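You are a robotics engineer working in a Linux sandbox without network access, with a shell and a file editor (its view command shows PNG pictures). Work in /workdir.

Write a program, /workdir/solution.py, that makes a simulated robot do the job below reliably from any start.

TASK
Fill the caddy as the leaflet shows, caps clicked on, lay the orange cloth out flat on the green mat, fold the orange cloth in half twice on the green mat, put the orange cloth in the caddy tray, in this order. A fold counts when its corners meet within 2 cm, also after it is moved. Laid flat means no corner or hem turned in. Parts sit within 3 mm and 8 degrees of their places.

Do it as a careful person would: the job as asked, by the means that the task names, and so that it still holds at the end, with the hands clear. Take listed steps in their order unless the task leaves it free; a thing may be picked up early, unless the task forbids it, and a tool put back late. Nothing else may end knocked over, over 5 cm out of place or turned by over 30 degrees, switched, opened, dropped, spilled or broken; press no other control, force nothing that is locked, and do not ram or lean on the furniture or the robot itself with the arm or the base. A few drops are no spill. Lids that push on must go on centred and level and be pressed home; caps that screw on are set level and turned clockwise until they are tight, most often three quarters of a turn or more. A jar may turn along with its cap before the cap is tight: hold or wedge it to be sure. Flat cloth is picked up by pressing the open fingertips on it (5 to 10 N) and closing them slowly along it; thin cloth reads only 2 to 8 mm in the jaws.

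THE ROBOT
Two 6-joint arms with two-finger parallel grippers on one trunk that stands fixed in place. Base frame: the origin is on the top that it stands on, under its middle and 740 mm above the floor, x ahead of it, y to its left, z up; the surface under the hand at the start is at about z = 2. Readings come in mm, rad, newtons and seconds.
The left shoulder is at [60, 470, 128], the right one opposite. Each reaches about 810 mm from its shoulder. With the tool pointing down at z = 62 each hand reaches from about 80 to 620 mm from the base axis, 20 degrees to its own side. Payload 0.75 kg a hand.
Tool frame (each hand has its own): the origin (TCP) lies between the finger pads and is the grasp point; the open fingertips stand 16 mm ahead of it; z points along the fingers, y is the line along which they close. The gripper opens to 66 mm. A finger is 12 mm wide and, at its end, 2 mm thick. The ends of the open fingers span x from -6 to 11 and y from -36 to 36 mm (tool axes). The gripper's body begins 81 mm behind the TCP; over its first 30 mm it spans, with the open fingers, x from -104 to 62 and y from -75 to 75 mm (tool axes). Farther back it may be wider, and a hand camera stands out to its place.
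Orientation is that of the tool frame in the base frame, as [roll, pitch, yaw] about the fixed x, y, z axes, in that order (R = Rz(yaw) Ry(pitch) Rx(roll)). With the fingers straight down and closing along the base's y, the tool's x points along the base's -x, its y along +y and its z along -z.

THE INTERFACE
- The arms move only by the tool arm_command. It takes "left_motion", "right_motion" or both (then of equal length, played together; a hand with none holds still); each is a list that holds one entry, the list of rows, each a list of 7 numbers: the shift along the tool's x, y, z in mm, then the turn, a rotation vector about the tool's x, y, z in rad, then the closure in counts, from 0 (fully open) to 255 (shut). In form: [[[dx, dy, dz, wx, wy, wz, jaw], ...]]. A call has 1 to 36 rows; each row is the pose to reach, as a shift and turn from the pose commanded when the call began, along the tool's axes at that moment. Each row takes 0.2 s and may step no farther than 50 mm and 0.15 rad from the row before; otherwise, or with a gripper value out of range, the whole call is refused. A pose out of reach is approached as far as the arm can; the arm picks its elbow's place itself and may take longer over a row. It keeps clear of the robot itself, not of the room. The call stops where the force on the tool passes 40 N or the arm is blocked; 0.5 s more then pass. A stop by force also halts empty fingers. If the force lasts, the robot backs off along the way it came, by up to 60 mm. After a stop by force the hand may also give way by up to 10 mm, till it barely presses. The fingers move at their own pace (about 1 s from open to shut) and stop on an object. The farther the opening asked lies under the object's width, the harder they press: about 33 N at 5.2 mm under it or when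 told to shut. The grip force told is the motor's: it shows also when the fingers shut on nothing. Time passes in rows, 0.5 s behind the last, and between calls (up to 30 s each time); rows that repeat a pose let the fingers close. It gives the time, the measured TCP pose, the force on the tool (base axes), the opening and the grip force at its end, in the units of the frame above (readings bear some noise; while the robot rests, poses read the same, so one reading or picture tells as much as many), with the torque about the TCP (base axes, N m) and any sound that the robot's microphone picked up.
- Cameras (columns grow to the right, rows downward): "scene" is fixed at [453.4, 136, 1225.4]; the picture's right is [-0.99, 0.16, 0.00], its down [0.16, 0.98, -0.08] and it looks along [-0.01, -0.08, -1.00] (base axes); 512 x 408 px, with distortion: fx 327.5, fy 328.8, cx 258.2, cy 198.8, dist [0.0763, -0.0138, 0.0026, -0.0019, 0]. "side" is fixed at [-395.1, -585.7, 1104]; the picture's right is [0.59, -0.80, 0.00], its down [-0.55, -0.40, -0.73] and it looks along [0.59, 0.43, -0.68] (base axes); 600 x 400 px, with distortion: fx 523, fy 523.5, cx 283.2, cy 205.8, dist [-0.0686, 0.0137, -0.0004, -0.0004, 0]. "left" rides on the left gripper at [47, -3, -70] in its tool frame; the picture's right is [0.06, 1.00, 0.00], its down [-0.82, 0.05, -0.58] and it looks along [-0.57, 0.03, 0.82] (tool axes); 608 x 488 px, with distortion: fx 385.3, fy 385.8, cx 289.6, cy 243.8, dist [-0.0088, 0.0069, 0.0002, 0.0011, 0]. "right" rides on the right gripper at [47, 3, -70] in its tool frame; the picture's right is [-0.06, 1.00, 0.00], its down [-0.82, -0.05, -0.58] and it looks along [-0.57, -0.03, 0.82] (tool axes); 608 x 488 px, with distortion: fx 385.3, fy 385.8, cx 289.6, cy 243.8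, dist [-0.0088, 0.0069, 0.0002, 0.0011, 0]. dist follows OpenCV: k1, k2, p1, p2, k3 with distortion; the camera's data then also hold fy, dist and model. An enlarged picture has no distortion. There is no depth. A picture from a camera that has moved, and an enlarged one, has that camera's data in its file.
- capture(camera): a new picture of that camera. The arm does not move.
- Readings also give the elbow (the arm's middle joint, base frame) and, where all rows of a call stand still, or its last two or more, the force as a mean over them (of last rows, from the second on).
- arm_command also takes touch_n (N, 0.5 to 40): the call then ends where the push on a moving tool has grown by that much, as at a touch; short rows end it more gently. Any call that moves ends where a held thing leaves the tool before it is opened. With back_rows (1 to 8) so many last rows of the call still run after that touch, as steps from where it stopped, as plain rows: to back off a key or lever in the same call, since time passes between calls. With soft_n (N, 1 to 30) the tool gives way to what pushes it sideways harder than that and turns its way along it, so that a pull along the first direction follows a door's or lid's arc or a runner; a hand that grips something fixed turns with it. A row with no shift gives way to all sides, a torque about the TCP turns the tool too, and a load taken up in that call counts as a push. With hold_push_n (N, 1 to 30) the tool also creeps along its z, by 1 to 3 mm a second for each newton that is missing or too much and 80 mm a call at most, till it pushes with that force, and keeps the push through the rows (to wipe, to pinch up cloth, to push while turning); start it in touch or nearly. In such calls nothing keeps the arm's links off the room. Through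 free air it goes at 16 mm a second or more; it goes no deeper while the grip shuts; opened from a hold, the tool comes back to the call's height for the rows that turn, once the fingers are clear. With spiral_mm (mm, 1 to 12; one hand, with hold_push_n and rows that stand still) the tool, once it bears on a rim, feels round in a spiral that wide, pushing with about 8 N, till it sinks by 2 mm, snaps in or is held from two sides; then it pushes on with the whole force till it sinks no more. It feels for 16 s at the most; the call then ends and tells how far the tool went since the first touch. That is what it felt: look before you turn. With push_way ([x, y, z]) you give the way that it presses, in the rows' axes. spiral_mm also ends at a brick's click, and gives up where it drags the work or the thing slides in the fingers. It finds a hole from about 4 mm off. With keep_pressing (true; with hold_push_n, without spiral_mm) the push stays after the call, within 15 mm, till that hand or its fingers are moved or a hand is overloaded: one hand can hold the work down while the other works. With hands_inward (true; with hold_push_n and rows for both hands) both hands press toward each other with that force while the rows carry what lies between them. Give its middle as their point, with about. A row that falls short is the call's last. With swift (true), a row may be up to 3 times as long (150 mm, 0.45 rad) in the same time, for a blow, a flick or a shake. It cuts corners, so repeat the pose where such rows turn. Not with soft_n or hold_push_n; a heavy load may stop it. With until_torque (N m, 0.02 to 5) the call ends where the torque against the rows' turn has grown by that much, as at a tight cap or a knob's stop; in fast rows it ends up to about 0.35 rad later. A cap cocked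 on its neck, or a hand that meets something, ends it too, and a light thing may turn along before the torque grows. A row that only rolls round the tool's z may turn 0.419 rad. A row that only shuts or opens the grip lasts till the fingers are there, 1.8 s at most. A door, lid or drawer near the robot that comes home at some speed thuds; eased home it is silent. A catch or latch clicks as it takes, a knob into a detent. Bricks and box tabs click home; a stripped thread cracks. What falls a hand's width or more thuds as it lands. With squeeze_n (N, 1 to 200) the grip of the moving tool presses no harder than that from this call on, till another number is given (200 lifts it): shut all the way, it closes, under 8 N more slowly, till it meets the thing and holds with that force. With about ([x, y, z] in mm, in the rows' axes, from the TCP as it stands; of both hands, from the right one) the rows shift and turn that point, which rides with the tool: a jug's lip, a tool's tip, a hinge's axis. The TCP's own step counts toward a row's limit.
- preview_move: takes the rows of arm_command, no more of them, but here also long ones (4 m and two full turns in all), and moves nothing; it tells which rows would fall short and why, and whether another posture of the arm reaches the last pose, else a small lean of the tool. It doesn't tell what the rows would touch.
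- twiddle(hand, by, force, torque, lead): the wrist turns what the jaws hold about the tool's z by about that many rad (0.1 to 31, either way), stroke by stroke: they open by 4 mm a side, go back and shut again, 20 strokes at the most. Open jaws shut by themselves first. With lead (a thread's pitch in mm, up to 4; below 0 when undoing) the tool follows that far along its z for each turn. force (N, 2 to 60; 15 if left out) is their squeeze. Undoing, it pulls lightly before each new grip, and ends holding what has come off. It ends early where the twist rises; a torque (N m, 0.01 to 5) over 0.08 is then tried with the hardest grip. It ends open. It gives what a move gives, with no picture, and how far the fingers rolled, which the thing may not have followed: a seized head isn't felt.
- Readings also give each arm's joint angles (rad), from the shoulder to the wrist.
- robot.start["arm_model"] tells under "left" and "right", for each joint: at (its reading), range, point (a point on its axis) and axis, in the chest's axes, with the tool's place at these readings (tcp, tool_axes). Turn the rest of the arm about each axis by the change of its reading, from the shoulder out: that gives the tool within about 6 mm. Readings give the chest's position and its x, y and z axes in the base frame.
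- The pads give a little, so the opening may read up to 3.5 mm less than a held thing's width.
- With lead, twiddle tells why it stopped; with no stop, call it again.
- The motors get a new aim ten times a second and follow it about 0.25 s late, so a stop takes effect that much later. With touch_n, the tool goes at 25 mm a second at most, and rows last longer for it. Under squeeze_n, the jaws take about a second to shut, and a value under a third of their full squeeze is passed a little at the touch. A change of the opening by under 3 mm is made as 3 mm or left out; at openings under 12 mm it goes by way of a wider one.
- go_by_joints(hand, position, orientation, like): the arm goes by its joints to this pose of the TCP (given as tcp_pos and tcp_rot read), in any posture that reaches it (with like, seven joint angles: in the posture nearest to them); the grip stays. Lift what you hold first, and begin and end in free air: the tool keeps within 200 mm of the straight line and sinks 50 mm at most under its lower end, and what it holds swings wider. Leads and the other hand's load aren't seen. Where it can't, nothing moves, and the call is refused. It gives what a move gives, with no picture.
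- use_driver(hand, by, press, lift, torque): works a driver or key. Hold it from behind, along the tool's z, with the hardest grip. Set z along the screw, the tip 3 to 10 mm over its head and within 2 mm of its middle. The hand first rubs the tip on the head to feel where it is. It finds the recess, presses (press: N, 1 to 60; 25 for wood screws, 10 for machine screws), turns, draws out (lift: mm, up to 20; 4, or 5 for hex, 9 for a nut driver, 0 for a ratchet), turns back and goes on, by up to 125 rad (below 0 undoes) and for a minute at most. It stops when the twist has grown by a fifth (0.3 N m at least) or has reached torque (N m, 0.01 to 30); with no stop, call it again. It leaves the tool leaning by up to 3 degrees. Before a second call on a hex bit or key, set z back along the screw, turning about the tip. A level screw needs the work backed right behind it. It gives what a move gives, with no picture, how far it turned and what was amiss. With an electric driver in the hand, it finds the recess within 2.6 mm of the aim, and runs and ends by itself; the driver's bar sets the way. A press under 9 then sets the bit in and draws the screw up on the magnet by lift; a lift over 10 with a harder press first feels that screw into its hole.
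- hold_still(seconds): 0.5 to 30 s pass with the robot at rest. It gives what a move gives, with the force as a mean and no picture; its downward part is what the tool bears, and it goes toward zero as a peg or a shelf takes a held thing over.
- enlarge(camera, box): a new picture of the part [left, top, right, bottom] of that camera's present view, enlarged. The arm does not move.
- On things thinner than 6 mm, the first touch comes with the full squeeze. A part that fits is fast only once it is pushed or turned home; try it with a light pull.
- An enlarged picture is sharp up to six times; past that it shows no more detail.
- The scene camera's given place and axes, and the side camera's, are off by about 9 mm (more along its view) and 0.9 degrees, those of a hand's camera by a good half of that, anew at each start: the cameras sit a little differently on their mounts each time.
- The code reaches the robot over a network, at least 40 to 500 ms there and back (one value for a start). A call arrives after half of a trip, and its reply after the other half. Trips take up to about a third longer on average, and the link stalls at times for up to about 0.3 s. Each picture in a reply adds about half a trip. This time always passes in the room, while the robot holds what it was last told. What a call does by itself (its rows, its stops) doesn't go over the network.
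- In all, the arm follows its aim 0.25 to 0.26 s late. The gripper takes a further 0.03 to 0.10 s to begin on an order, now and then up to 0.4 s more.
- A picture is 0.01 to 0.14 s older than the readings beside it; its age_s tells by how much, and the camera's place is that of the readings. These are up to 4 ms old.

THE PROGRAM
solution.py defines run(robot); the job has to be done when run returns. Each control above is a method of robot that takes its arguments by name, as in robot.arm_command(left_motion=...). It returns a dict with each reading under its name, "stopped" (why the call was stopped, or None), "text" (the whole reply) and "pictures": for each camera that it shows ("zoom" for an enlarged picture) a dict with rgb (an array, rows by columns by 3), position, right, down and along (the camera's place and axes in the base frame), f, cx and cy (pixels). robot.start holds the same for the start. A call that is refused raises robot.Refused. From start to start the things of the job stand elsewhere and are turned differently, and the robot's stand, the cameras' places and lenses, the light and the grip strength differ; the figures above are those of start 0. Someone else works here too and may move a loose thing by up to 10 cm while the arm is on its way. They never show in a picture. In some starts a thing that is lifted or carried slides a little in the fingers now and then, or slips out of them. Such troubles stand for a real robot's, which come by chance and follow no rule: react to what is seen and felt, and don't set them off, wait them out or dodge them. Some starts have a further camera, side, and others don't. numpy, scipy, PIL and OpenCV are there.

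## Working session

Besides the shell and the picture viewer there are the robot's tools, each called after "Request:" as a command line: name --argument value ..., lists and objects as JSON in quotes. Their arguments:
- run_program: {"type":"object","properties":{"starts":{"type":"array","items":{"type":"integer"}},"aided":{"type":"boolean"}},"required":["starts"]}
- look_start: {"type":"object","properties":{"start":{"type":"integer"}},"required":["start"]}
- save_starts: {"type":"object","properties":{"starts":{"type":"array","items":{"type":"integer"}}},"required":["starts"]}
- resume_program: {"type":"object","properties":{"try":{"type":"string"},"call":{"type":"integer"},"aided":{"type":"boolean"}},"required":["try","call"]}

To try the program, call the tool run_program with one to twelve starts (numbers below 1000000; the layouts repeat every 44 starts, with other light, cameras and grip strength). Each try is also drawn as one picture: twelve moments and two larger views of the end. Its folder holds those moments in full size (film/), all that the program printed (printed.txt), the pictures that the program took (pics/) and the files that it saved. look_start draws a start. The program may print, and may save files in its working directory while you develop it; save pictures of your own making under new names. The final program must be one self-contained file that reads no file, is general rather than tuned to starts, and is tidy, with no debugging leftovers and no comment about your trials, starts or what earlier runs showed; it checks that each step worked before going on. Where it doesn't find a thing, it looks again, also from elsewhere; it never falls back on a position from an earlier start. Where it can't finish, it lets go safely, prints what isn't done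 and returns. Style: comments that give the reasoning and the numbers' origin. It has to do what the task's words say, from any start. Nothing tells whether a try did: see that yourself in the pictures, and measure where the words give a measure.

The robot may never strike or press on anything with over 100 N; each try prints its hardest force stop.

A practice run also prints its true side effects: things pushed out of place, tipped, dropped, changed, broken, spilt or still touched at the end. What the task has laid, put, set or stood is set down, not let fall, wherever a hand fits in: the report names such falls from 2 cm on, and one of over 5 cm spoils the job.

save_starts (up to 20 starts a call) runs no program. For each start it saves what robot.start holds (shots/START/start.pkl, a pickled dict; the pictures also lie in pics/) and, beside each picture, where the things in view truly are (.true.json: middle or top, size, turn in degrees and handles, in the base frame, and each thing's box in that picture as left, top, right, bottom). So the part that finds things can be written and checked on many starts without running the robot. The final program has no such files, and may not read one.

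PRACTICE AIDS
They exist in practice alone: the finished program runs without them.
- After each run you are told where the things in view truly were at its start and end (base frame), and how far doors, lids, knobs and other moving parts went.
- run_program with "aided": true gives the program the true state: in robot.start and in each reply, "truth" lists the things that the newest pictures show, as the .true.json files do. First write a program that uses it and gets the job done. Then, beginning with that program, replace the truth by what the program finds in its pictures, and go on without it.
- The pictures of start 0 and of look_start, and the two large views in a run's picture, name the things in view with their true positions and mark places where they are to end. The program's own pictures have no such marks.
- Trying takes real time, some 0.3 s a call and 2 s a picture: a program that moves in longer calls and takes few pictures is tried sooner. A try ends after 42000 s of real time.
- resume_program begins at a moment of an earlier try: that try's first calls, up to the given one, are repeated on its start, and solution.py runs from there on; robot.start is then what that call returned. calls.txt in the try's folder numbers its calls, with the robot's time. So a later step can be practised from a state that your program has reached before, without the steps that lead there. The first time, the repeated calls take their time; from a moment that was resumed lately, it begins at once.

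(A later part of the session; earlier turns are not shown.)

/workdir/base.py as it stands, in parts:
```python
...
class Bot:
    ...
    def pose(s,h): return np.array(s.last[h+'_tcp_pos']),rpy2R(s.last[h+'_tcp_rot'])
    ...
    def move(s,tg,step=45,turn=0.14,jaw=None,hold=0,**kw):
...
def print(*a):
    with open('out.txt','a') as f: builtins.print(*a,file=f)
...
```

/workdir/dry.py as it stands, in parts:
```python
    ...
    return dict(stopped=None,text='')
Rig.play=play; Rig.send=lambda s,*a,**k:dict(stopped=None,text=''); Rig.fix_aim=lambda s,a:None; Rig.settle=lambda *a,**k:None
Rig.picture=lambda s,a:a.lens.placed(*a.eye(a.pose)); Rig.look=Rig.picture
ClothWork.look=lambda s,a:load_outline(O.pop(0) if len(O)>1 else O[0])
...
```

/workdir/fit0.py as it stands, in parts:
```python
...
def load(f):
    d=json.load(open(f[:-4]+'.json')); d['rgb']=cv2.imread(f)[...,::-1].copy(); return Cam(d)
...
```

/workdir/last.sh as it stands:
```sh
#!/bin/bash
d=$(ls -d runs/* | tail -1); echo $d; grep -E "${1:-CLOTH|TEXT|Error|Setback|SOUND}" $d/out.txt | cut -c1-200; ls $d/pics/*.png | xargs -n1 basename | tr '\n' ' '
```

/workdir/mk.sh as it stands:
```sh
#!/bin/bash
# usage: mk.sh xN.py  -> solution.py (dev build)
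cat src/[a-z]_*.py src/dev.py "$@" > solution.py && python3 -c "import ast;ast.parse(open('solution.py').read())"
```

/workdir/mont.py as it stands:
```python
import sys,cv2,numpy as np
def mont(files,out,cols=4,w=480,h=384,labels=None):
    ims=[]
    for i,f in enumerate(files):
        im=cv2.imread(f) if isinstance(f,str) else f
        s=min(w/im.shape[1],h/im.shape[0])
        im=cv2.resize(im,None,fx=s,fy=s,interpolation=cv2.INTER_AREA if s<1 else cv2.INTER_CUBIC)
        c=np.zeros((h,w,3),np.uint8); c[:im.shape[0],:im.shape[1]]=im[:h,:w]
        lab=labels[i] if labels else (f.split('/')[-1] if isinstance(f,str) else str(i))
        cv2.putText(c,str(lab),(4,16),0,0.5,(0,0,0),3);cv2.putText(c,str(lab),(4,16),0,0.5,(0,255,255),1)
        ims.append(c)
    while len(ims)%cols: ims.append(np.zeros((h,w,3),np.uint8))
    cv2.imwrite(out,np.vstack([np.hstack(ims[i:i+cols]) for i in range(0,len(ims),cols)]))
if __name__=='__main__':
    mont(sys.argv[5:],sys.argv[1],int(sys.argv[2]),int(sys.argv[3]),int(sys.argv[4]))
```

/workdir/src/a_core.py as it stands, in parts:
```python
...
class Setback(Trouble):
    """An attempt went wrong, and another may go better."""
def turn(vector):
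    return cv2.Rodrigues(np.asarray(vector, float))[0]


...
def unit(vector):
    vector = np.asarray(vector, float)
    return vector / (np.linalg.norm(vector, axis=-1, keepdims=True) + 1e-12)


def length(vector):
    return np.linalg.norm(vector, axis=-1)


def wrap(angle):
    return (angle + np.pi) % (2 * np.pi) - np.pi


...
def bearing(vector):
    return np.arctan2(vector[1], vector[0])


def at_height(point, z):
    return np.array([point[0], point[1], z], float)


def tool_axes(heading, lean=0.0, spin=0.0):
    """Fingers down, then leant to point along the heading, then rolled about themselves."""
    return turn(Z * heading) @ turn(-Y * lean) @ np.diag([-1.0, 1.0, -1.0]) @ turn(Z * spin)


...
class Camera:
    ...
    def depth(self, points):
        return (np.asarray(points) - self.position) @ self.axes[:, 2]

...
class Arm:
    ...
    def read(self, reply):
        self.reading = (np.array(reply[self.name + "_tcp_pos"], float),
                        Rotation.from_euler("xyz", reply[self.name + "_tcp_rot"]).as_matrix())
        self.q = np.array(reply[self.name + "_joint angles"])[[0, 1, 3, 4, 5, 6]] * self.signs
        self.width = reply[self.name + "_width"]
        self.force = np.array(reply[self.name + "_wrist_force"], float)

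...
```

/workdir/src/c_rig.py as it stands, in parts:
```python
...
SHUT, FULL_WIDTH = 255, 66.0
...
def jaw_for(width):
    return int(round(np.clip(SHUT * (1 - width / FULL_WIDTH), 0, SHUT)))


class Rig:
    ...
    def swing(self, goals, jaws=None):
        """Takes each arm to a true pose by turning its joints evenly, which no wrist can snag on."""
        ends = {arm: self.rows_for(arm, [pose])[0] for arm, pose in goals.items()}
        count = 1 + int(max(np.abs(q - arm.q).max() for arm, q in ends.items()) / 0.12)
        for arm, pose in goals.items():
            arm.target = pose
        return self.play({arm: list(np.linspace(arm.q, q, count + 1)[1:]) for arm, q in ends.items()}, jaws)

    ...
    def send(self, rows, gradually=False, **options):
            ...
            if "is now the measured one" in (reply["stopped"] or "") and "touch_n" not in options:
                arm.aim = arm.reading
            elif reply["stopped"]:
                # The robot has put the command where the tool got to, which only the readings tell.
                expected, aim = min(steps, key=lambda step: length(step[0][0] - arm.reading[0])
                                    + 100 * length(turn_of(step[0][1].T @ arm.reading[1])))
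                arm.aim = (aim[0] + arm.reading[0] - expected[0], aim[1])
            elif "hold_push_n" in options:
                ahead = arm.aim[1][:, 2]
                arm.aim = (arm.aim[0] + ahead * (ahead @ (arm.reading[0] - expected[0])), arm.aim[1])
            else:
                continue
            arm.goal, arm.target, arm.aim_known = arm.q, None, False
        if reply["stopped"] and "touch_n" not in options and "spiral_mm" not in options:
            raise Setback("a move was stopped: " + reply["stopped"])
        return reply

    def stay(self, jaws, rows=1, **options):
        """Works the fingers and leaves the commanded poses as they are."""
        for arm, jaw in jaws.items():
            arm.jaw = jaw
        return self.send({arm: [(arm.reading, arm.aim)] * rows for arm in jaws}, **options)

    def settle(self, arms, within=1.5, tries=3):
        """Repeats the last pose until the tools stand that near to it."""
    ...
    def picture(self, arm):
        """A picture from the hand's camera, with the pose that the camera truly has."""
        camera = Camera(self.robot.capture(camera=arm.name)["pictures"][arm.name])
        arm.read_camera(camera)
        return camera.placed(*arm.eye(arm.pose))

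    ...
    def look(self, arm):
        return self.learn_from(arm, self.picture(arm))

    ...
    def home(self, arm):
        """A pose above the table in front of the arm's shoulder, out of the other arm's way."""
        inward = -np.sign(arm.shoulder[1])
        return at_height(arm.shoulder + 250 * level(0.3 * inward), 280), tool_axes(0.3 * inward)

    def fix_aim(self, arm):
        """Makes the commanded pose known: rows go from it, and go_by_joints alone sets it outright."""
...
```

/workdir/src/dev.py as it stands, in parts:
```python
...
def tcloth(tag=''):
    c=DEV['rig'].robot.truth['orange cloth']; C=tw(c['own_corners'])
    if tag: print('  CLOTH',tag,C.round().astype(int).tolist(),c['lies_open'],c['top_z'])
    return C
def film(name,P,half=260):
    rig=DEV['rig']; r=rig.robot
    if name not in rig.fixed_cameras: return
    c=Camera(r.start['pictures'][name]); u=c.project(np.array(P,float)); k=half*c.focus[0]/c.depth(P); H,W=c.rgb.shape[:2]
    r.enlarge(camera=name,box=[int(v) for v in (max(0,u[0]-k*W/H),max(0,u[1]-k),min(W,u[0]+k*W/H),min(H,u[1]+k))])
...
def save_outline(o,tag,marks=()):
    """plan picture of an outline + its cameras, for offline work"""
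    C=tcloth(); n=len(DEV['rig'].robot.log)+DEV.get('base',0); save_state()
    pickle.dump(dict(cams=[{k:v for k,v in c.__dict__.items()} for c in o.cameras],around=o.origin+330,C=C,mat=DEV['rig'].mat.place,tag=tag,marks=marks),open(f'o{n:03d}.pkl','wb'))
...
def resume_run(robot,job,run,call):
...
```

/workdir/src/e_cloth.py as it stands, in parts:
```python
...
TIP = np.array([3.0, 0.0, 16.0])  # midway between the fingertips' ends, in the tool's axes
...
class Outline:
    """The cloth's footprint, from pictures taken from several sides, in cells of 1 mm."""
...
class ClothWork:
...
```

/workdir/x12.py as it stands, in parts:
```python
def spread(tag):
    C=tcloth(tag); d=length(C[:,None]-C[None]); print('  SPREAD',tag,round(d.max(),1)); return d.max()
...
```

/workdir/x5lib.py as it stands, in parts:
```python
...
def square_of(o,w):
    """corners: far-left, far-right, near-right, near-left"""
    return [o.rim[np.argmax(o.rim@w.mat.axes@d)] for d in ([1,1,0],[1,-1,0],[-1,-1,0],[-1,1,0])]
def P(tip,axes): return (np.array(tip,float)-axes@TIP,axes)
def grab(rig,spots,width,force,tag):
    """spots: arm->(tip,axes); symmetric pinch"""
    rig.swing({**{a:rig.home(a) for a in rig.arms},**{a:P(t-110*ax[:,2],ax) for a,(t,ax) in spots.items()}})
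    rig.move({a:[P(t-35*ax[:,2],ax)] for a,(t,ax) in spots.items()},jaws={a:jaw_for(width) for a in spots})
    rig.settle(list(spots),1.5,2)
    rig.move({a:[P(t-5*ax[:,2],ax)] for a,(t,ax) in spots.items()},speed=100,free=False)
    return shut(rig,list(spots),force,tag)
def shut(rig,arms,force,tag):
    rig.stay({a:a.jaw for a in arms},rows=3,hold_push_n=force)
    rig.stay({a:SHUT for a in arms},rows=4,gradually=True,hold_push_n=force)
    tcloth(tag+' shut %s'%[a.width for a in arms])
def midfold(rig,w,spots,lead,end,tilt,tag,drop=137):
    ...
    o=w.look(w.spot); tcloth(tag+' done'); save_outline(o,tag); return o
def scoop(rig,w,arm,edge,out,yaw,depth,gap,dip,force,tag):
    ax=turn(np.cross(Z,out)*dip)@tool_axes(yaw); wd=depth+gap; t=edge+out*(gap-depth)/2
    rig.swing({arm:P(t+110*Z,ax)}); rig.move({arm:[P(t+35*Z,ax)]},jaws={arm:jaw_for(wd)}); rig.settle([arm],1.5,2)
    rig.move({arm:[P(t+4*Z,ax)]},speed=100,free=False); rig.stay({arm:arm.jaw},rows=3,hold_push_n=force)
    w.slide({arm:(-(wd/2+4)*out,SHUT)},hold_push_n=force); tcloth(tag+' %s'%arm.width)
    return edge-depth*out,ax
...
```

Request:
resume_program --try "014_start4" --call 122 --aided true

```text
start 4: the program ran to its end; ended at 312 s after 46 calls; force stops 0; side effects: none; picture: runs/023_start4/film.png
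truly, at the start (base frame, mm): screen spray middle [591.0, 235.0, 45.0], turned 178.0 degrees; putty pot middle [669.0, 275.0, 22.0], turned -3.0 degrees; red dust brush middle [560.0, 317.0, 39.0], turned -81.0 degrees; yellow swab tube middle [461.0, 411.0, 35.0], turned 150.0 degrees; teal spray cap middle [656.0, -19.0, 13.0], turned -50.0 degrees; purple pot cap middle [680.0, 442.0, 5.0], turned -62.0 degrees; black tube cap middle [689.0, 157.0, 7.0], turned 75.0 degrees; orange cloth middle [283.0, -396.0, 15.0], its own corners [[262.0, -416.0, 1.0], [351.0, -465.0, 1.0], [293.0, -464.0, 33.0], [276.0, -298.0, 1.0]], 21% lying open; green mat top [374.0, -40.0, 2.0], turned -90.0 degrees; caddy tray top [306.0, 280.0, 4.0], turned -90.0 degrees; yellow mended phone middle [467.0, 755.0, 77.0], turned -90.0 degrees; green mended phone middle [467.0, 675.0, 77.0], turned -90.0 degrees; test charger middle [345.0, 795.0, 19.0], turned -90.0 degrees; blue mended phone middle [467.0, 835.0, 77.0], turned -90.0 degrees; black mended phone middle [467.0, 595.0, 77.0], turned -90.0 degrees; charging lead plug middle [324.0, 602.0, 4.0], turned 0.0 degrees
truly, at the end (base frame, mm): screen spray middle [591.0, 235.0, 45.0], turned 178.0 degrees; putty pot middle [669.0, 275.0, 22.0], turned -3.0 degrees; red dust brush middle [560.0, 317.0, 39.0], turned -81.0 degrees; yellow swab tube middle [461.0, 411.0, 35.0], turned 150.0 degrees; teal spray cap middle [656.0, -19.0, 13.0], turned -50.0 degrees; purple pot cap middle [680.0, 442.0, 5.0], turned -62.0 degrees; black tube cap middle [689.0, 157.0, 7.0], turned 75.0 degrees; orange cloth middle [315.0, 265.0, 13.0], its own corners [[210.0, 351.0, 5.0], [211.0, 301.0, 15.0], [300.0, 150.0, 15.0], [299.0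, 154.0, 12.0]], 38% lying open; green mat top [374.0, -40.0, 2.0], turned -90.0 degrees; caddy tray top [306.0, 280.0, 4.0], turned -90.0 degrees; care caddy middle [337.0, 280.0, 12.0], turned -90.0 degrees; white charging lead middle [225.0, 494.0, 2.0]; white charging lead middle [303.0, 494.0, 2.0]; white charging lead middle [381.0, 494.0, 2.0]; charging lead plug middle [246.0, 602.0, 4.0], turned 0.0 degrees; charging lead plug middle [204.0, 602.0, 4.0], turned 0.0 degrees
```

```bash
cd /workdir; ./last.sh "CLOTH|TEXT|Error|Setback|SPREAD|  M "
```

```text
runs/023_start4
  CLOTH C shut [7.4] [[335, 142, 3], [347, -134, 3], [345, -129, 4], [334, 131, 7]] 0.47 20.0
  CLOTH hang1 [[259, 98, 22], [249, 78, 25], [302, 48, 35], [306, 83, 36]] 0.14 215.0
  SPREAD hang1 67.2
  M [ 95. -77.] S [ -81. -194.] len 122.28654872879518
  CLOTH M 2.1 [[298, 113, 10], [277, 112, 13], [276, 50, 23], [306, 55, 24]] 0.12 203.0
  SPREAD M 2.1 68.0
  CLOTH hang2 [[215, 88, 3], [184, 88, 1], [143, -78, 59], [155, -67, 55]] 0.16 184.0
  SPREAD hang2 190.3
  CLOTH laid [[242, 136, 3], [230, 100, 3], [299, -82, 3], [298, -75, 3]] 0.36 32.0
  SPREAD laid 225.3
  CLOTH f2 done [[242, 137, 3], [230, 100, 3], [297, -82, 3], [297, -75, 3]] 0.39 30.0
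  SPREAD f2 done 225.8
  CLOTH spine 1.9 [[250, 145, 3], [239, 109, 3], [294, -78, 3], [297, -76, 3]] 0.36 30.0
  CLOTH rim [[239, 249, 25], [213, 198, 25], [317, 43, 4], [316, 47, 3]] 0.34 74.0
  CLOTH in [[219, 350, 5], [218, 299, 15], [307, 149, 15], [306, 153, 13]] 0.37 30.0
  CLOTH tray [[218, 350, 5], [218, 300, 15], [307, 149, 15], [306, 153, 12]] 0.38 30.0
  CLOTH end [[218, 350, 5], [218, 300, 15], [307, 149, 15], [306, 153, 12]] 0.38 30.0
  SPREAD end 220.5
153_right.png 155_left.png 156_right.png 168_right.png 169_left.png 171_right.png 173_right.png 175_zoom.png 177_zoom.png 185_left.png 186_right.png 196_zoom.png 199_zoom.png 204_left.png 
```

```bash
cd /workdir; p=runs/023_start4/pics; python3 mont.py v/a.png 4 380 300 $p/168_right.png $p/169_left.png $p/171_right.png $p/173_right.png $p/175_zoom.png $p/177_zoom.png $p/185_left.png $p/156_right.png; grep -E "^  #" runs/023_start4/out.txt | sed -n 3,16p | cut -c1-190
```

```text
  #2 sight left n=255 share=0.98 tip moved [ 0.4 -0.2  0. ] rot 0.08
  #3 sight right n=351 share=0.97 tip moved [0.2 0.2 0.3] rot 0.04
  #4 t=234.4 w=17 l n=15 jaw=0 p=[160.4  -7.5 111.5] err=[ 1.1 -3.9  1.8] F=[0.4, -1.1, 3.1] wd=65.9 
  #4 t=234.4 w=17 r n=15 jaw=0 p=[ 302.3 -395.8  280.2] err=[3.4 0.3 0.2] F=[4.7, 2.2, 3.8] wd=65.5 
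  #5 t=235.7 w=20 l n=2 jaw=124 p=[204.   -1.8  48.1] err=[ 2.3 -0.2  0.3] F=[-0.2, -1.6, 2.4] wd=34.0 
  #6 t=236.8 w=22 l n=1 jaw=124 p=[205.2  -4.   50.6] err=[ 3.5 -2.4  2.8] F=[-0.9, 5.9, 0.6] wd=34.0 
  #7 t=237.8 w=25 l n=1 jaw=124 p=[204.8  -0.4  46.8] err=[ 3.1  1.2 -1. ] F=[-0.2, -2.1, 1.1] wd=34.0 
  #8 t=239.1 w=29 l n=2 jaw=124 p=[218.4  -2.1  23. ] err=[-0.2 -1.2  0. ] F=[0.8, -0.6, 4.9] wd=34.0 
  #9 t=240.6 w=42 l n=3 jaw=124 p=[219.4  -2.8  23.2] err=[ 0.8 -1.9  0.2] F=[-2.1, 0.0, 8.8] wd=34.2 {'hold_push_n': 7}
  #10 t=247.5 w=89 l n=4 jaw=255 p=[221.9  -2.4  22.7] err= F=[-1.8, 0.2, 10.0] wd=7.4 {'hold_push_n': 7}
  #11 t=251.6 w=112 l n=16 jaw=255 p=[293.3  69.  221.8] err=[  0.6   0.4 -16.2] F=[1.7, -3.5, -1.3] wd=1.7 
  #12 t=255.3 w=128 r n=14 jaw=0 p=[278.4 -87.6 236. ] err=[-0.8  0.3  0.5] F=[-1.3, -2.4, 0.4] wd=65.5 
  #15 t=259.6 w=152 l n=11 jaw=255 p=[293.6  68.1 210.2] err=[  3.3   0.3 -11.7] F=[3.8, -5.5, 0.7] wd=1.7 
  #15 t=259.6 w=152 r n=11 jaw=0 p=[287.1 -96.5 213.9] err=[-3.2  0.7  1.6] F=[4.8, 3.9, 1.1] wd=65.5 
```

View /workdir/v/a.png

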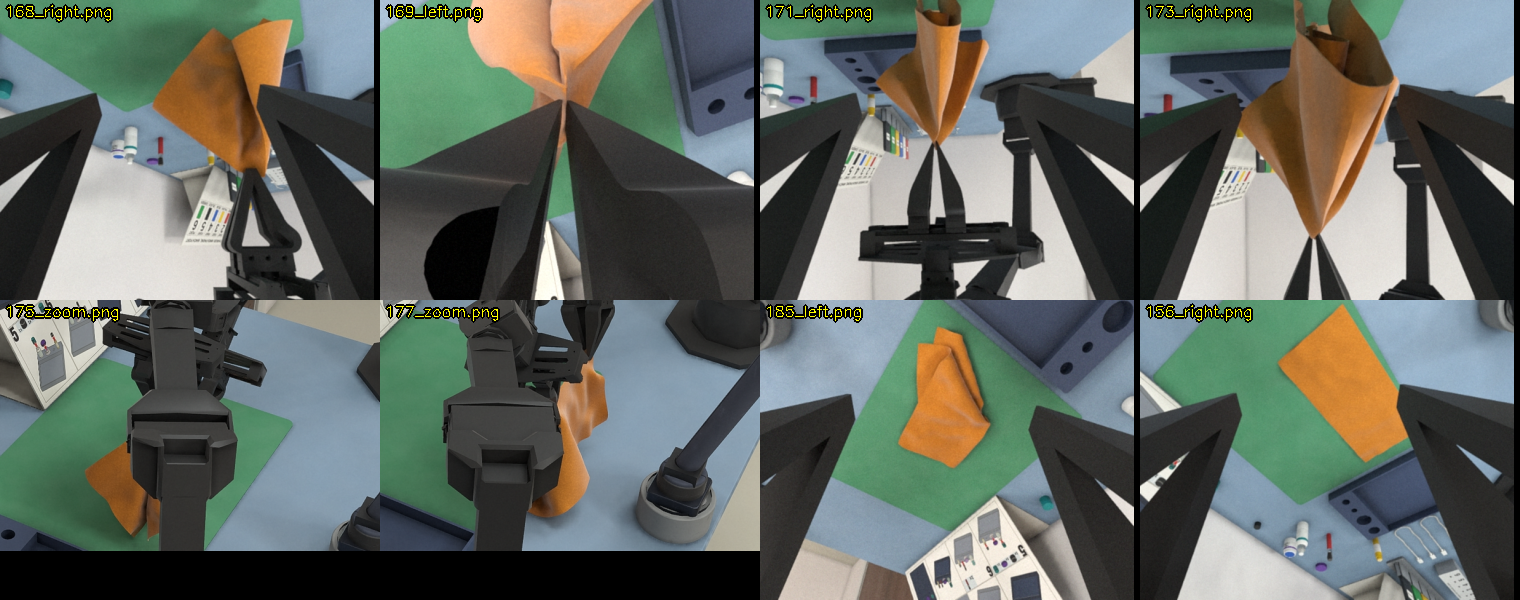

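```bash
cd /workdir; cat x10.py; sed -n '1,2p' x12.py >> x5lib.py; cat >> x5lib.py <<'E'
def near_rim(o,p): return o.rim[np.argmin(length(o.rim-p))]
def lay2(rig,w,spots,y0=0,shots=True,gap=2):
    """spots: tips/axes of both hands on the spine. Lift, yaw so that the spine runs along y, lay toward +x"""
    L,R=rig.arms; mid=np.mean([t for t,_ in spots.values()],0); v=spots[R][0]-spots[L][0]; v[2]=0; ang=wrap(-np.pi/2-bearing(v)); d=length(v)+gap
    def pair(place,k,tilt):
        Q=turn(Z*ang*k); T=turn(np.cross(Z,X)*tilt)
        return {a:P(np.array(place,float)+Q@unit(v)*d/2*s,T@Q@spots[a][1]) for a,s in((L,-1),(R,1))}
    def path(S): return {arm:[s[arm] for s in S] for arm in rig.arms}
    rig.move(path([pair(at_height(mid,50),0,0),pair(at_height(mid,165),0,0)]),speed=110,rest=2,free=False); spread('hang1')
    rig.move(path([pair((240,y0,170),.5,0),pair((190,y0,165),1,.2)]),speed=110,rest=3,free=False); spread('hang2')
    if shots: film('side',np.array([180,y0,90]),170); film('scene',np.array([180,y0,90]),170)
    rig.move(path([pair((205,y0,135),1,.3),pair((305,y0,95),1,.4),pair((375,y0,25),1,.5),pair((405,y0,10),1,.5)]),speed=100,free=False); spread('laid')
    rig.stay({a:jaw_for(20) for a in rig.arms},rows=3)
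    rig.move(path([pair((425,y0,35),1,.5),pair((425,y0,110),1,.2)]),speed=100,free=False)
    for a in rig.arms: rig.fix_aim(a)
    o=w.look(at_height((340,y0),3)); spread('f2 done'); save_outline(o,'f2'); return o
E
cat > x14.py <<'E'
def job(rig):
    w=ClothWork(rig); L,R=rig.arms
    o=w.look(w.spot); FL,FR,NR,NL=square_of(o,w); C=(NL+NR)/2; M=(FL+FR)/2; u=unit(M-C); a=bearing(u)
    C,M=near_rim(o,C),near_rim(o,M)
    rig.swing({L:rig.home(L)})
    t,ax=scoop(rig,w,R,M+Z,u,a+np.pi/2,24,8,.05,6,'M'); rig.picture(R)
    t=R.pose[0]+R.pose[1]@TIP; print('  tip',t,M)
    ax=turn(np.cross(Z,u)*.45)@tool_axes(a+np.pi/2); t=at_height(t,12); rig.move({R:[P(t,ax)]},speed=60,free=False); tcloth('leant')
    axl=tool_axes(a,.6); rig.swing({L:P(C-110*axl[:,2],axl)}); o2=Outline([rig.picture(L)],C,120)
    line=C+np.arange(-30,40.)[:,None]*u; C2=line[np.argmax(o2.depth(line)>0)]; print('  C moved',C2-C)
    tl=C2+12*u+Z
    rig.move({L:[P(tl-35*axl[:,2],axl)]},jaws={L:jaw_for(32)}); rig.settle([L],1.5,2); rig.move({L:[P(tl-5*axl[:,2],axl)]},speed=100,free=False); shut(rig,[L],7,'C')
    tl=L.pose[0]+L.pose[1]@TIP
    o=lay2(rig,w,{L:(tl,axl),R:(t,ax)})
def run(robot): resume_run(robot,job,'014_start4',122)
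E
./mk.sh x5lib.py x14.py; python3 dry.py 014_start4 122
```

```text
def job(rig):
    w=ClothWork(rig); L,R=rig.arms
    o=w.look(w.spot); FL,FR,NR,NL=square_of(o,w); C=(NL+NR)/2; M=(FL+FR)/2; u=unit(M-C); a=bearing(u)
    C,M=(o.rim[np.argmin(length(o.rim-p))] for p in (C,M))
    rig.swing({L:rig.home(L)})
    sr=scoop(rig,w,R,M,u,a+np.pi/2,26,8,.08,6,'M'); rig.picture(R)
    sl=(C+12*u+Z,tool_axes(a,.7)); t,ax=sl
    rig.swing({L:P(t-110*ax[:,2],ax)}); rig.move({L:[P(t-35*ax[:,2],ax)]},jaws={L:jaw_for(36)}); rig.settle([L],1.5,2)
    rig.move({L:[P(t-5*ax[:,2],ax)]},speed=100,free=False); shut(rig,[L],6,'C')
    o=fold2_lay(rig,w,{L:sl,R:sr}); carry(rig,w,o)
def run(robot): resume_run(robot,job,'014_start4',122)
  tip [345.    3.6   8. ] [353.   4.   3.]
Traceback (most recent call last):
  File "<string>", line 1209, in resume_run
  File "<string>", line 1288, in job
  File "<string>", line 679, in move
  File "<string>", line 661, in rows_for
Setback: the right hand cannot reach [350.   7.  26.]
```

```bash
cd /workdir; sed -i 's/def scoop(rig,w,arm,edge,out,yaw,depth,gap,dip,force,tag):/def scoop(rig,w,arm,edge,out,yaw,depth,gap,dip,force,tag,lean=0):/; s/@tool_axes(yaw); wd=/@tool_axes(yaw,lean); wd=/' x5lib.py; sed -i "s/24,8,.05,6,'M')/24,8,.05,6,'M',.4)/; s/turn(np.cross(Z,u)\*.45)@tool_axes(a+np.pi\/2)/turn(np.cross(Z,u)*.4)@tool_axes(a+np.pi\/2,.4)/" x14.py; ./mk.sh x5lib.py x14.py; python3 dry.py 014_start4 122
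```

```text
  tip [345.    3.6   8. ] [353.   4.   3.]
Traceback (most recent call last):
  File "<string>", line 1209, in resume_run
  File "<string>", line 1290, in job
  File "<string>", line 935, in depth
AttributeError: 'Outline' object has no attribute 'inside'
```

```bash
cd /workdir; sed -i 's/^Rig.picture=lambda s,a:a.lens.placed(\*a.eye(a.pose));/OC=load_outline(O[0]).cameras; Rig.picture=lambda s,a:OC[a.name=="right"];/' dry.py; python3 dry.py 014_start4 122
```

```text
  tip [345.    3.6   8. ] [353.   4.   3.]
  C moved [0. 0. 0.]
  SPREAD hang1 278.1
  SPREAD hang2 278.1
  SPREAD laid 278.1
  SPREAD f2 done 278.1
```

Request:
resume_program --try "014_start4" --call 122 --aided true

```text
start 4: the program ran to its end; ended at 289 s after 34 calls; force stops 0; side effects: none; picture: runs/024_start4/film.png
truly, at the start (base frame, mm): screen spray middle [591.0, 235.0, 45.0], turned 178.0 degrees; putty pot middle [669.0, 275.0, 22.0], turned -3.0 degrees; red dust brush middle [560.0, 317.0, 39.0], turned -81.0 degrees; yellow swab tube middle [461.0, 411.0, 35.0], turned 150.0 degrees; teal spray cap middle [656.0, -19.0, 13.0], turned -50.0 degrees; purple pot cap middle [680.0, 442.0, 5.0], turned -62.0 degrees; black tube cap middle [689.0, 157.0, 7.0], turned 75.0 degrees; orange cloth middle [283.0, -396.0, 15.0], its own corners [[262.0, -416.0, 1.0], [351.0, -465.0, 1.0], [293.0, -464.0, 33.0], [276.0, -298.0, 1.0]], 21% lying open; green mat top [374.0, -40.0, 2.0], turned -90.0 degrees; caddy tray top [306.0, 280.0, 4.0], turned -90.0 degrees; yellow mended phone middle [467.0, 755.0, 77.0], turned -90.0 degrees; green mended phone middle [467.0, 675.0, 77.0], turned -90.0 degrees; test charger middle [345.0, 795.0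, 19.0], turned -90.0 degrees; blue mended phone middle [467.0, 835.0, 77.0], turned -90.0 degrees; black mended phone middle [467.0, 595.0, 77.0], turned -90.0 degrees; charging lead plug middle [324.0, 602.0, 4.0], turned 0.0 degrees
truly, at the end (base frame, mm): screen spray middle [591.0, 235.0, 45.0], turned 178.0 degrees; putty pot middle [669.0, 275.0, 22.0], turned -3.0 degrees; red dust brush middle [560.0, 317.0, 39.0], turned -81.0 degrees; yellow swab tube middle [461.0, 411.0, 35.0], turned 150.0 degrees; teal spray cap middle [656.0, -19.0, 13.0], turned -50.0 degrees; purple pot cap middle [680.0, 442.0, 5.0], turned -62.0 degrees; black tube cap middle [689.0, 157.0, 7.0], turned 75.0 degrees; orange cloth middle [330.0, 17.0, 13.0], its own corners [[258.0, -18.0, 13.0], [233.0, 104.0, 5.0], [276.0, -71.0, 3.0], [320.0, -95.0, 3.0]], 35% lying open; green mat top [374.0, -40.0, 2.0], turned -90.0 degrees; caddy tray top [306.0, 280.0, 4.0], turned -90.0 degrees; care caddy middle [337.0, 280.0, 12.0], turned -90.0 degrees
```

```bash
cd /workdir; ./last.sh "CLOTH|TEXT|Error|Setback|SPREAD|moved \[.*\]$|  tip"
```

```text
runs/024_start4
  CLOTH M 6.3 [[349, 138, 3], [358, -130, 3], [372, -119, 3], [357, 129, 5]] 0.47 20.0
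  tip [334.8   4.8   6.6] [352.   4.   3.]
  CLOTH leant [[350, 136, 3], [358, -128, 3], [375, -115, 3], [356, 127, 5]] 0.47 20.0
  C moved [17.   0.8  0. ]
  CLOTH C shut [7.6] [[339, 136, 3], [341, -130, 3], [362, -121, 3], [345, 130, 6]] 0.44 22.0
  CLOTH hang1 [[306, 48, 8], [241, -37, 3], [340, -61, 49], [353, 31, 45]] 0.17 171.0
  SPREAD hang1 137.6
  CLOTH hang2 [[237, -2, 3], [163, 62, 1], [108, -37, 66], [206, -70, 45]] 0.18 172.0
  SPREAD hang2 148.0
  CLOTH laid [[258, -16, 15], [240, 104, 6], [278, -66, 9], [324, -94, 3]] 0.33 53.0
  SPREAD laid 215.1
  CLOTH f2 done [[265, -19, 13], [240, 103, 5], [283, -72, 3], [327, -96, 3]] 0.35 43.0
  SPREAD f2 done 217.2
153_right.png 155_left.png 156_right.png 166_right.png 169_left.png 181_zoom.png 182_zoom.png 190_left.png 191_right.png 
```

```bash
cd /workdir; p=runs/024_start4/pics; python3 mont.py v/a.png 4 380 300 $p/166_right.png $p/169_left.png $p/181_zoom.png $p/182_zoom.png
```

```text
(no output)
```

View /workdir/v/a.png

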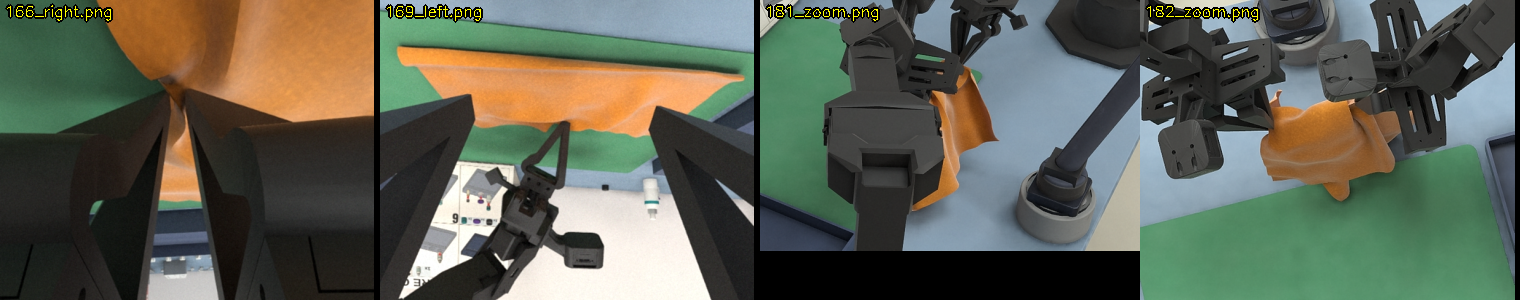

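```bash
cd /workdir; cat >> x5lib.py <<'E'
def fold1(rig,w,o,xend=300,y=-30):
    L,R=rig.arms; FL,FR,NR,NL=square_of(o,w); M1,M2=(FL+NL)/2,(FR+NR)/2; v=unit(M1-M2); a=bearing(v)
    spots={L:(M1-11*v,tool_axes(a-np.pi,.2)),R:(M2+11*v,tool_axes(a,.2))}
    grab(rig,spots,30,7,'f1')
    return midfold(rig,w,spots,np.cross(Z,v),at_height((xend,y),3),0.6,'f1')
def tip_of(arm): return arm.pose[0]+arm.pose[1]@TIP
E
cat > x15.py <<'E'
def fold2_drag(rig,w,o,drag=80,zc=14,zm=14,wm=56):
    L,R=rig.arms; FL,FR,NR,NL=square_of(o,w); C=(NL+NR)/2; M=(FL+FR)/2; u=unit(M-C); a=bearing(u); C=near_rim(o,C)
    t,ax=(C+12*u+Z,tool_axes(a,.6)); grab(rig,{L:(t,ax)},32,7,'C')
    vw=tool_axes(a+2.2,.75); sight=vw@R.mount[1]@unit([0,-np.tan(.25),1]); rig.swing({R:(M-50*u+15*Z-230*sight-vw@R.mount[0],vw)})
    for d in np.linspace(0,drag,3):
        rig.move({L:[P(at_height(t-d*u,zc),ax)]},speed=50,free=False); tcloth('drag %d'%d); rig.picture(R)
    rig.picture(L); tl=tip_of(L); axr=tool_axes(a,-.1); g=at_height(tl+100*u,zm)
    rig.swing({R:P(g+[15,-30,75],axr)}); rig.move({R:[P(g+[5,0,50],axr)]},jaws={R:jaw_for(wm)}); rig.move({R:[P(g,axr)]},speed=60); rig.settle([R],2,2); print('  tip',tip_of(R)); rig.picture(R); tcloth('over')
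    rig.stay({R:SHUT},rows=2); tcloth('M %s'%R.width); rig.picture(R)
    return lay2(rig,w,{L:(tl,ax),R:(tip_of(R),axr)},-20)
def job(rig):
    w=ClothWork(rig); o=fold1(rig,w,w.look(w.spot)); fold2_drag(rig,w,o)
def run(robot): resume_run(robot,job,'013_start4',104)
E
./mk.sh x5lib.py x15.py; cat > /tmp/sh.py <<'E'
import pickle,numpy as np
d=pickle.load(open('/workdir/runs/014_start4/o122.pkl','rb'))
for c in d['cams']: c['position']=c['position']+[75,-33,0]
pickle.dump(d,open('/workdir/runs/014_start4/oshift.pkl','wb'))
E
python3 /tmp/sh.py; python3 dry.py 013_start4 104 014_start4/oshift.pkl
```

```text
WARN right [ 261. -158.  129.] elbow 1.94 pitch 0.55 step 0.30
  tip [323.  -33.4  14. ]
  SPREAD hang1 391.1
  SPREAD hang2 391.1
  SPREAD laid 391.1
Traceback (most recent call last):
  File "<string>", line 1209, in resume_run
  File "<string>", line 1298, in job
  File "<string>", line 1296, in fold2_drag
  File "<string>", line 1278, in lay2
  File "<string>", line 679, in move
  File "<string>", line 661, in rows_for
Setback: the right hand cannot reach [432. -76.  49.]
```

```bash
cd /workdir; python3 - <<'E'
s=open('x5lib.py').read()
s=s.replace("T@Q@spots[a][1]) for a,s","T@turn(X*extra*k*(s>0))@Q@spots[a][1]) for a,s").replace("shots=True,gap=2","shots=True,gap=2,extra=.3")
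s=s.replace("pair((305,y0,95),1,.4),pair((375,y0,25),1,.5),pair((405,y0,10),1,.5)","pair((295,y0,95),1,.4),pair((360,y0,25),1,.5),pair((390,y0,10),1,.5)").replace("pair((425,y0,35),1,.5),pair((425,y0,110),1,.2)","pair((408,y0,35),1,.5),pair((408,y0,110),1,.2)")
open('x5lib.py','w').write(s)
E
./mk.sh x5lib.py x15.py; python3 dry.py 013_start4 104 014_start4/oshift.pkl
```

```text
WARN right [ 261. -158.  129.] elbow 1.94 pitch 0.55 step 0.30
  tip [323.  -33.4  14. ]
  SPREAD hang1 391.1
  SPREAD hang2 391.1
  SPREAD laid 391.1
  SPREAD f2 done 391.1
```

Request:
resume_program --try "013_start4" --call 104 --aided true

```text
start 4: the program ran to its end; ended at 294 s after 57 calls; force stops 0; side effects: none; picture: runs/025_start4/film.png
truly, at the start (base frame, mm): screen spray middle [591.0, 235.0, 45.0], turned 178.0 degrees; putty pot middle [669.0, 275.0, 22.0], turned -3.0 degrees; red dust brush middle [560.0, 317.0, 39.0], turned -81.0 degrees; yellow swab tube middle [461.0, 411.0, 35.0], turned 150.0 degrees; teal spray cap middle [656.0, -19.0, 13.0], turned -50.0 degrees; purple pot cap middle [680.0, 442.0, 5.0], turned -62.0 degrees; black tube cap middle [689.0, 157.0, 7.0], turned 75.0 degrees; orange cloth middle [283.0, -396.0, 15.0], its own corners [[262.0, -416.0, 1.0], [351.0, -465.0, 1.0], [293.0, -464.0, 33.0], [276.0, -298.0, 1.0]], 21% lying open; green mat top [374.0, -40.0, 2.0], turned -90.0 degrees; caddy tray top [306.0, 280.0, 4.0], turned -90.0 degrees; yellow mended phone middle [467.0, 755.0, 77.0], turned -90.0 degrees; green mended phone middle [467.0, 675.0, 77.0], turned -90.0 degrees; test charger middle [345.0, 795.0, 19.0], turned -90.0 degrees; blue mended phone middle [467.0, 835.0, 77.0], turned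 -90.0 degrees; black mended phone middle [467.0, 595.0, 77.0], turned -90.0 degrees; charging lead plug middle [324.0, 602.0, 4.0], turned 0.0 degrees
truly, at the end (base frame, mm): screen spray middle [591.0, 235.0, 45.0], turned 178.0 degrees; putty pot middle [669.0, 275.0, 22.0], turned -3.0 degrees; red dust brush middle [560.0, 317.0, 39.0], turned -81.0 degrees; yellow swab tube middle [461.0, 411.0, 35.0], turned 150.0 degrees; teal spray cap middle [656.0, -19.0, 13.0], turned -50.0 degrees; purple pot cap middle [680.0, 442.0, 5.0], turned -62.0 degrees; black tube cap middle [689.0, 157.0, 7.0], turned 75.0 degrees; orange cloth middle [294.0, -57.0, 13.0], its own corners [[326.0, 32.0, 3.0], [226.0, -169.0, 3.0], [281.0, -115.0, 3.0], [253.0, -67.0, 9.0]], 33% lying open; green mat top [374.0, -40.0, 2.0], turned -90.0 degrees; caddy tray top [306.0, 280.0, 4.0], turned -90.0 degrees; care caddy middle [337.0, 280.0, 12.0], turned -90.0 degrees
```

```bash
cd /workdir; ./last.sh "CLOTH|TEXT|Error|Setback|SPREAD|moved \[.*\]$|  tip"
```

```text
runs/025_start4
  CLOTH f1 shut [1.5, 1.7] [[238, 130, 5], [254, -147, 3], [491, -136, 3], [482, 138, 5]] 0.89 21.0
  CLOTH f1 hang [[448, 114, 41], [459, -161, 40], [475, -158, 38], [455, 114, 41]] 0.08 174.0
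  CLOTH f1 laid [[421, 111, 3], [432, -167, 3], [431, -162, 4], [420, 112, 7]] 0.5 12.0
  CLOTH f1 done [[421, 111, 3], [432, -167, 3], [431, -162, 4], [420, 111, 7]] 0.5 22.0
  CLOTH C shut [0.0] [[412, 110, 3], [432, -167, 3], [431, -163, 5], [409, 105, 7]] 0.48 21.0
  CLOTH drag 0 [[412, 110, 3], [432, -167, 3], [432, -164, 5], [410, 106, 7]] 0.48 22.0
  CLOTH drag 40 [[401, 99, 3], [418, -153, 3], [416, -149, 5], [398, 96, 7]] 0.48 29.0
  CLOTH drag 80 [[387, 93, 3], [406, -144, 3], [403, -141, 5], [384, 89, 7]] 0.48 34.0
  tip [329.7 -27.6  12. ]
  CLOTH over [[387, 93, 3], [406, -144, 3], [403, -141, 5], [384, 89, 7]] 0.48 34.0
  CLOTH M 8.2 [[387, 93, 3], [405, -143, 3], [402, -125, 6], [384, 89, 7]] 0.46 36.0
  CLOTH hang1 [[387, 92, 3], [404, -140, 3], [387, -62, 62], [387, -3, 40]] 0.25 177.0
  SPREAD hang1 232.6
  CLOTH hang2 [[334, 26, 5], [234, -170, 3], [193, -123, 52], [220, -91, 31]] 0.23 175.0
  SPREAD hang2 220.0
  CLOTH laid [[333, 31, 3], [233, -170, 3], [288, -116, 3], [260, -68, 10]] 0.32 43.0
  SPREAD laid 224.5
  CLOTH f2 done [[333, 31, 3], [233, -170, 3], [288, -116, 3], [260, -68, 9]] 0.33 41.0
  SPREAD f2 done 224.5
131_right.png 133_left.png 134_right.png 145_zoom.png 151_left.png 152_right.png 164_right.png 167_right.png 169_right.png 170_left.png 178_right.png 180_right.png 185_zoom.png 186_zoom.png 195_left.png 196_right.png 
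```

```bash
cd /workdir; p=runs/025_start4/pics; python3 mont.py v/a.png 4 380 300 $p/151_left.png $p/152_right.png $p/164_right.png $p/167_right.png $p/169_right.png $p/170_left.png $p/178_right.png $p/180_right.png; grep -E "^  #" runs/025_start4/out.txt | sed -n 26,42p | cut -c1-170
```

```text
  #15 t=218.5 w=164 r n=8 jaw=201 p=[ 267.1 -160.7  124.7] err=[ 1.1 -2.1 -4.6] F=[-3.9, -3.4, -1.0] wd=13.7 
  #16 t=221.1 w=170 l n=8 jaw=0 p=[253.7 145.8 329.4] err=[ -3.5  -1.2 -13.6] F=[-0.2, 0.1, -2.4] wd=65.7 
  #16 t=221.1 w=170 r n=8 jaw=0 p=[ 255.8 -148.2  338.9] err=[-1.4 -1.3 -4.1] F=[-2.8, -7.4, -5.7] wd=65.9 
  #17 sight left n=269 share=1.00 tip moved [0.3 0.  0.1] rot 0.06
  #18 sight right n=359 share=0.98 tip moved [0.3 0.4 0.6] rot 0.07
  #19 t=226.6 w=187 l n=14 jaw=0 p=[239.3 -33.6 118.3] err=[1.9 0.4 8.6] F=[0.2, 3.6, 1.5] wd=65.7 
  #19 t=226.6 w=187 r n=14 jaw=0 p=[ 304.9 -397.4  280.5] err=[ 6.1 -1.2  0.5] F=[4.4, 3.1, 2.8] wd=65.9 
  #20 t=227.9 w=190 l n=2 jaw=131 p=[286.1 -30.2  53.6] err=[6.4 2.3 5.8] F=[-0.9, -1.1, 1.3] wd=31.7 
  #21 t=229.1 w=193 l n=1 jaw=131 p=[283.3 -31.   49.6] err=[3.6 1.5 1.8] F=[-0.6, 1.8, 1.7] wd=31.7 
  #22 t=230.1 w=196 l n=1 jaw=131 p=[282.  -30.1  52.4] err=[2.3 2.4 4.7] F=[-2.0, 7.4, -0.1] wd=31.7 
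  #23 t=231.4 w=200 l n=2 jaw=131 p=[296.9 -34.4  27.1] err=[ 0.3 -2.5  4.1] F=[-1.1, 5.1, 2.2] wd=31.7 
  #24 t=232.9 w=210 l n=3 jaw=131 p=[298.1 -36.1  22.8] err=[ 1.5 -4.2 -0.2] F=[-3.0, 8.4, 6.0] wd=31.9 {'hold_push_n': 7}
  #25 t=235.6 w=236 l n=4 jaw=255 p=[306.4 -37.5  22.8] err= F=[-3.7, 6.7, 8.9] wd=0.0 {'hold_push_n': 7}
  #26 t=239.7 w=279 r n=16 jaw=0 p=[ 422.5 -221.6  190.4] err=[-29.4 -93.   89.5] F=[-6.8, -2.9, -1.8] wd=65.9 
  #27 t=241.9 w=299 r n=6 jaw=0 p=[ 451.8 -125.    99.8] err=[-0.   3.6 -1.2] F=[-8.0, -4.2, 0.1] wd=65.9 
  #28 t=243.2 w=312 l n=2 jaw=255 p=[304.4 -32.2  22.6] err=[ 5.  -0.3 -6.3] F=[2.8, -9.0, -0.7] wd=0.0 
  #30 t=245.4 w=338 l n=4 jaw=255 p=[266.8 -30.1  23.2] err=[ 7.3  3.1 -5.7] F=[3.1, -9.2, -1.8] wd=0.0 
```

View /workdir/v/a.png

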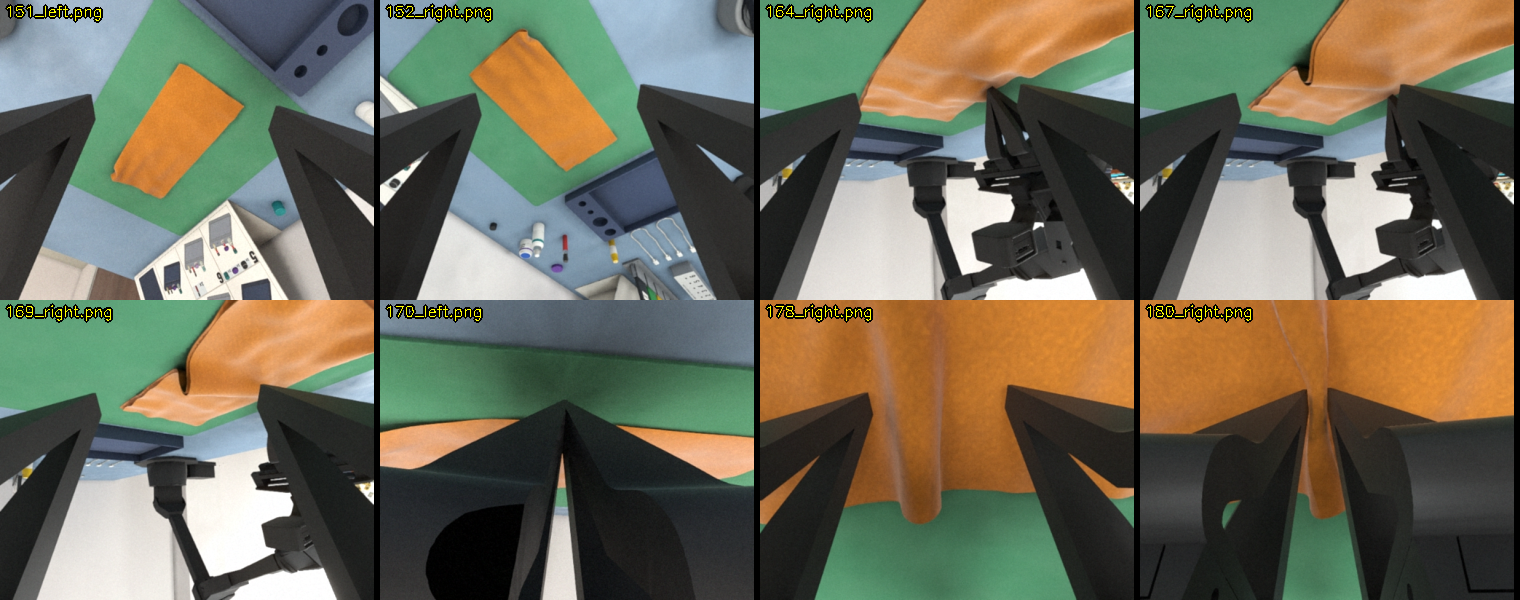

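```bash
cd /workdir; ls runs/025_start4/s*.pkl; cat >> x5lib.py <<'E'
def pinch_c(rig,w,o,width=34,lean=.55,inset=12):
    L,R=rig.arms; FL,FR,NR,NL=square_of(o,w); C=(NL+NR)/2; u=unit((FL+FR)/2-C); C=near_rim(o,C); ax=tool_axes(bearing(u),lean)
    rig.swing({R:rig.home(R),L:P(C+inset*u-110*ax[:,2],ax)})
    for k in range(4):
        if k:
            o2=Outline([rig.picture(L)],C,120); line=C+np.arange(-30,40.)[:,None]*u; C=line[np.argmax(o2.depth(line)>0)]
        t=C+inset*u+Z
        rig.move({L:[P(t+28*Z,ax)]},jaws={L:jaw_for(width+3*k)}); rig.settle([L],1.5,2); rig.move({L:[P(t+3*Z,ax)]},speed=60,free=False)
        way=(L.aim[1].T@-Z).tolist()
        rig.stay({L:L.jaw},rows=3,hold_push_n=7,push_way=way); p0=tip_of(L); rig.stay({L:SHUT},rows=5,gradually=True,hold_push_n=7,push_way=way); tcloth('C %s at %s moved %s'%(L.width,p0-t,tip_of(L)-p0))
        if L.width>.7: return tip_of(L),ax,u
        rig.move({L:[P(t+40*Z,ax),P(t-110*ax[:,2],ax)]},jaws={L:0},free=False)
    raise Setback('C')
E
python3 - <<'E'
s=open('src/c_rig.py').read()
s=s.replace("ahead = arm.aim[1][:, 2]\n","ahead = arm.aim[1] @ options.get(\"push_way\", Z)\n")
open('src/c_rig.py','w').write(s)
E
cat > x15.py <<'E'
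def fold2_drag(rig,w,o,drag=75,zc=14,zm=11,wm=50):
    L,R=rig.arms; t,ax,u=pinch_c(rig,w,o); a=bearing(u)
    rig.move({L:[P(at_height(t,35),ax),P(at_height(t-15*u,zc+8),ax),P(at_height(t-drag*u,zc),ax)]},speed=50,free=False); K=tcloth('dragged %s'%L.width)
    vw=tool_axes(a+2.2,.6); sight=vw@R.mount[1]@unit([0,-np.tan(.25),1]); rig.swing({R:(t+50*u+15*Z-260*sight-vw@R.mount[0],vw)}); rig.picture(R)
    tl=tip_of(L); u=unit(at_height(K.mean(0)-tl,0)); axr=tool_axes(bearing(u),-.1); g=at_height(tl+108*u,zm); print('  L',tl,'K',K.mean(0))
    rig.swing({R:P(g+[15,-30,85],axr)}); rig.move({R:[P(g+[5,0,60],axr)]},jaws={R:jaw_for(wm)}); rig.picture(R); rig.move({R:[P(g,axr)]},speed=60); rig.settle([R],2,2); print('  tip',tip_of(R)); rig.picture(R); tcloth('over')
    rig.stay({R:SHUT},rows=2); tcloth('M %s'%R.width); rig.picture(R)
    return lay2(rig,w,{L:(tl,ax),R:(tip_of(R),axr)},-20)
def job(rig):
    w=ClothWork(rig); o=fold2_drag(rig,w,w.look(w.spot))
def run(robot): resume_run(robot,job,'025_start4',122)
E
./mk.sh x5lib.py x15.py; sed -i 's/^Rig.play=play;/Arm.width=property(lambda s:2.,lambda s,v:None)\nRig.play=play;/' dry.py; python3 dry.py 025_start4 122
```

```text
runs/025_start4/s122.pkl
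runs/025_start4/s161.pkl
  L [231.  -34.2  14. ] K [425.9 -26.7   4.2]
  tip [339. -30.  11.]
  SPREAD hang1 278.3
  SPREAD hang2 278.3
  SPREAD laid 278.3
  SPREAD f2 done 278.3
```

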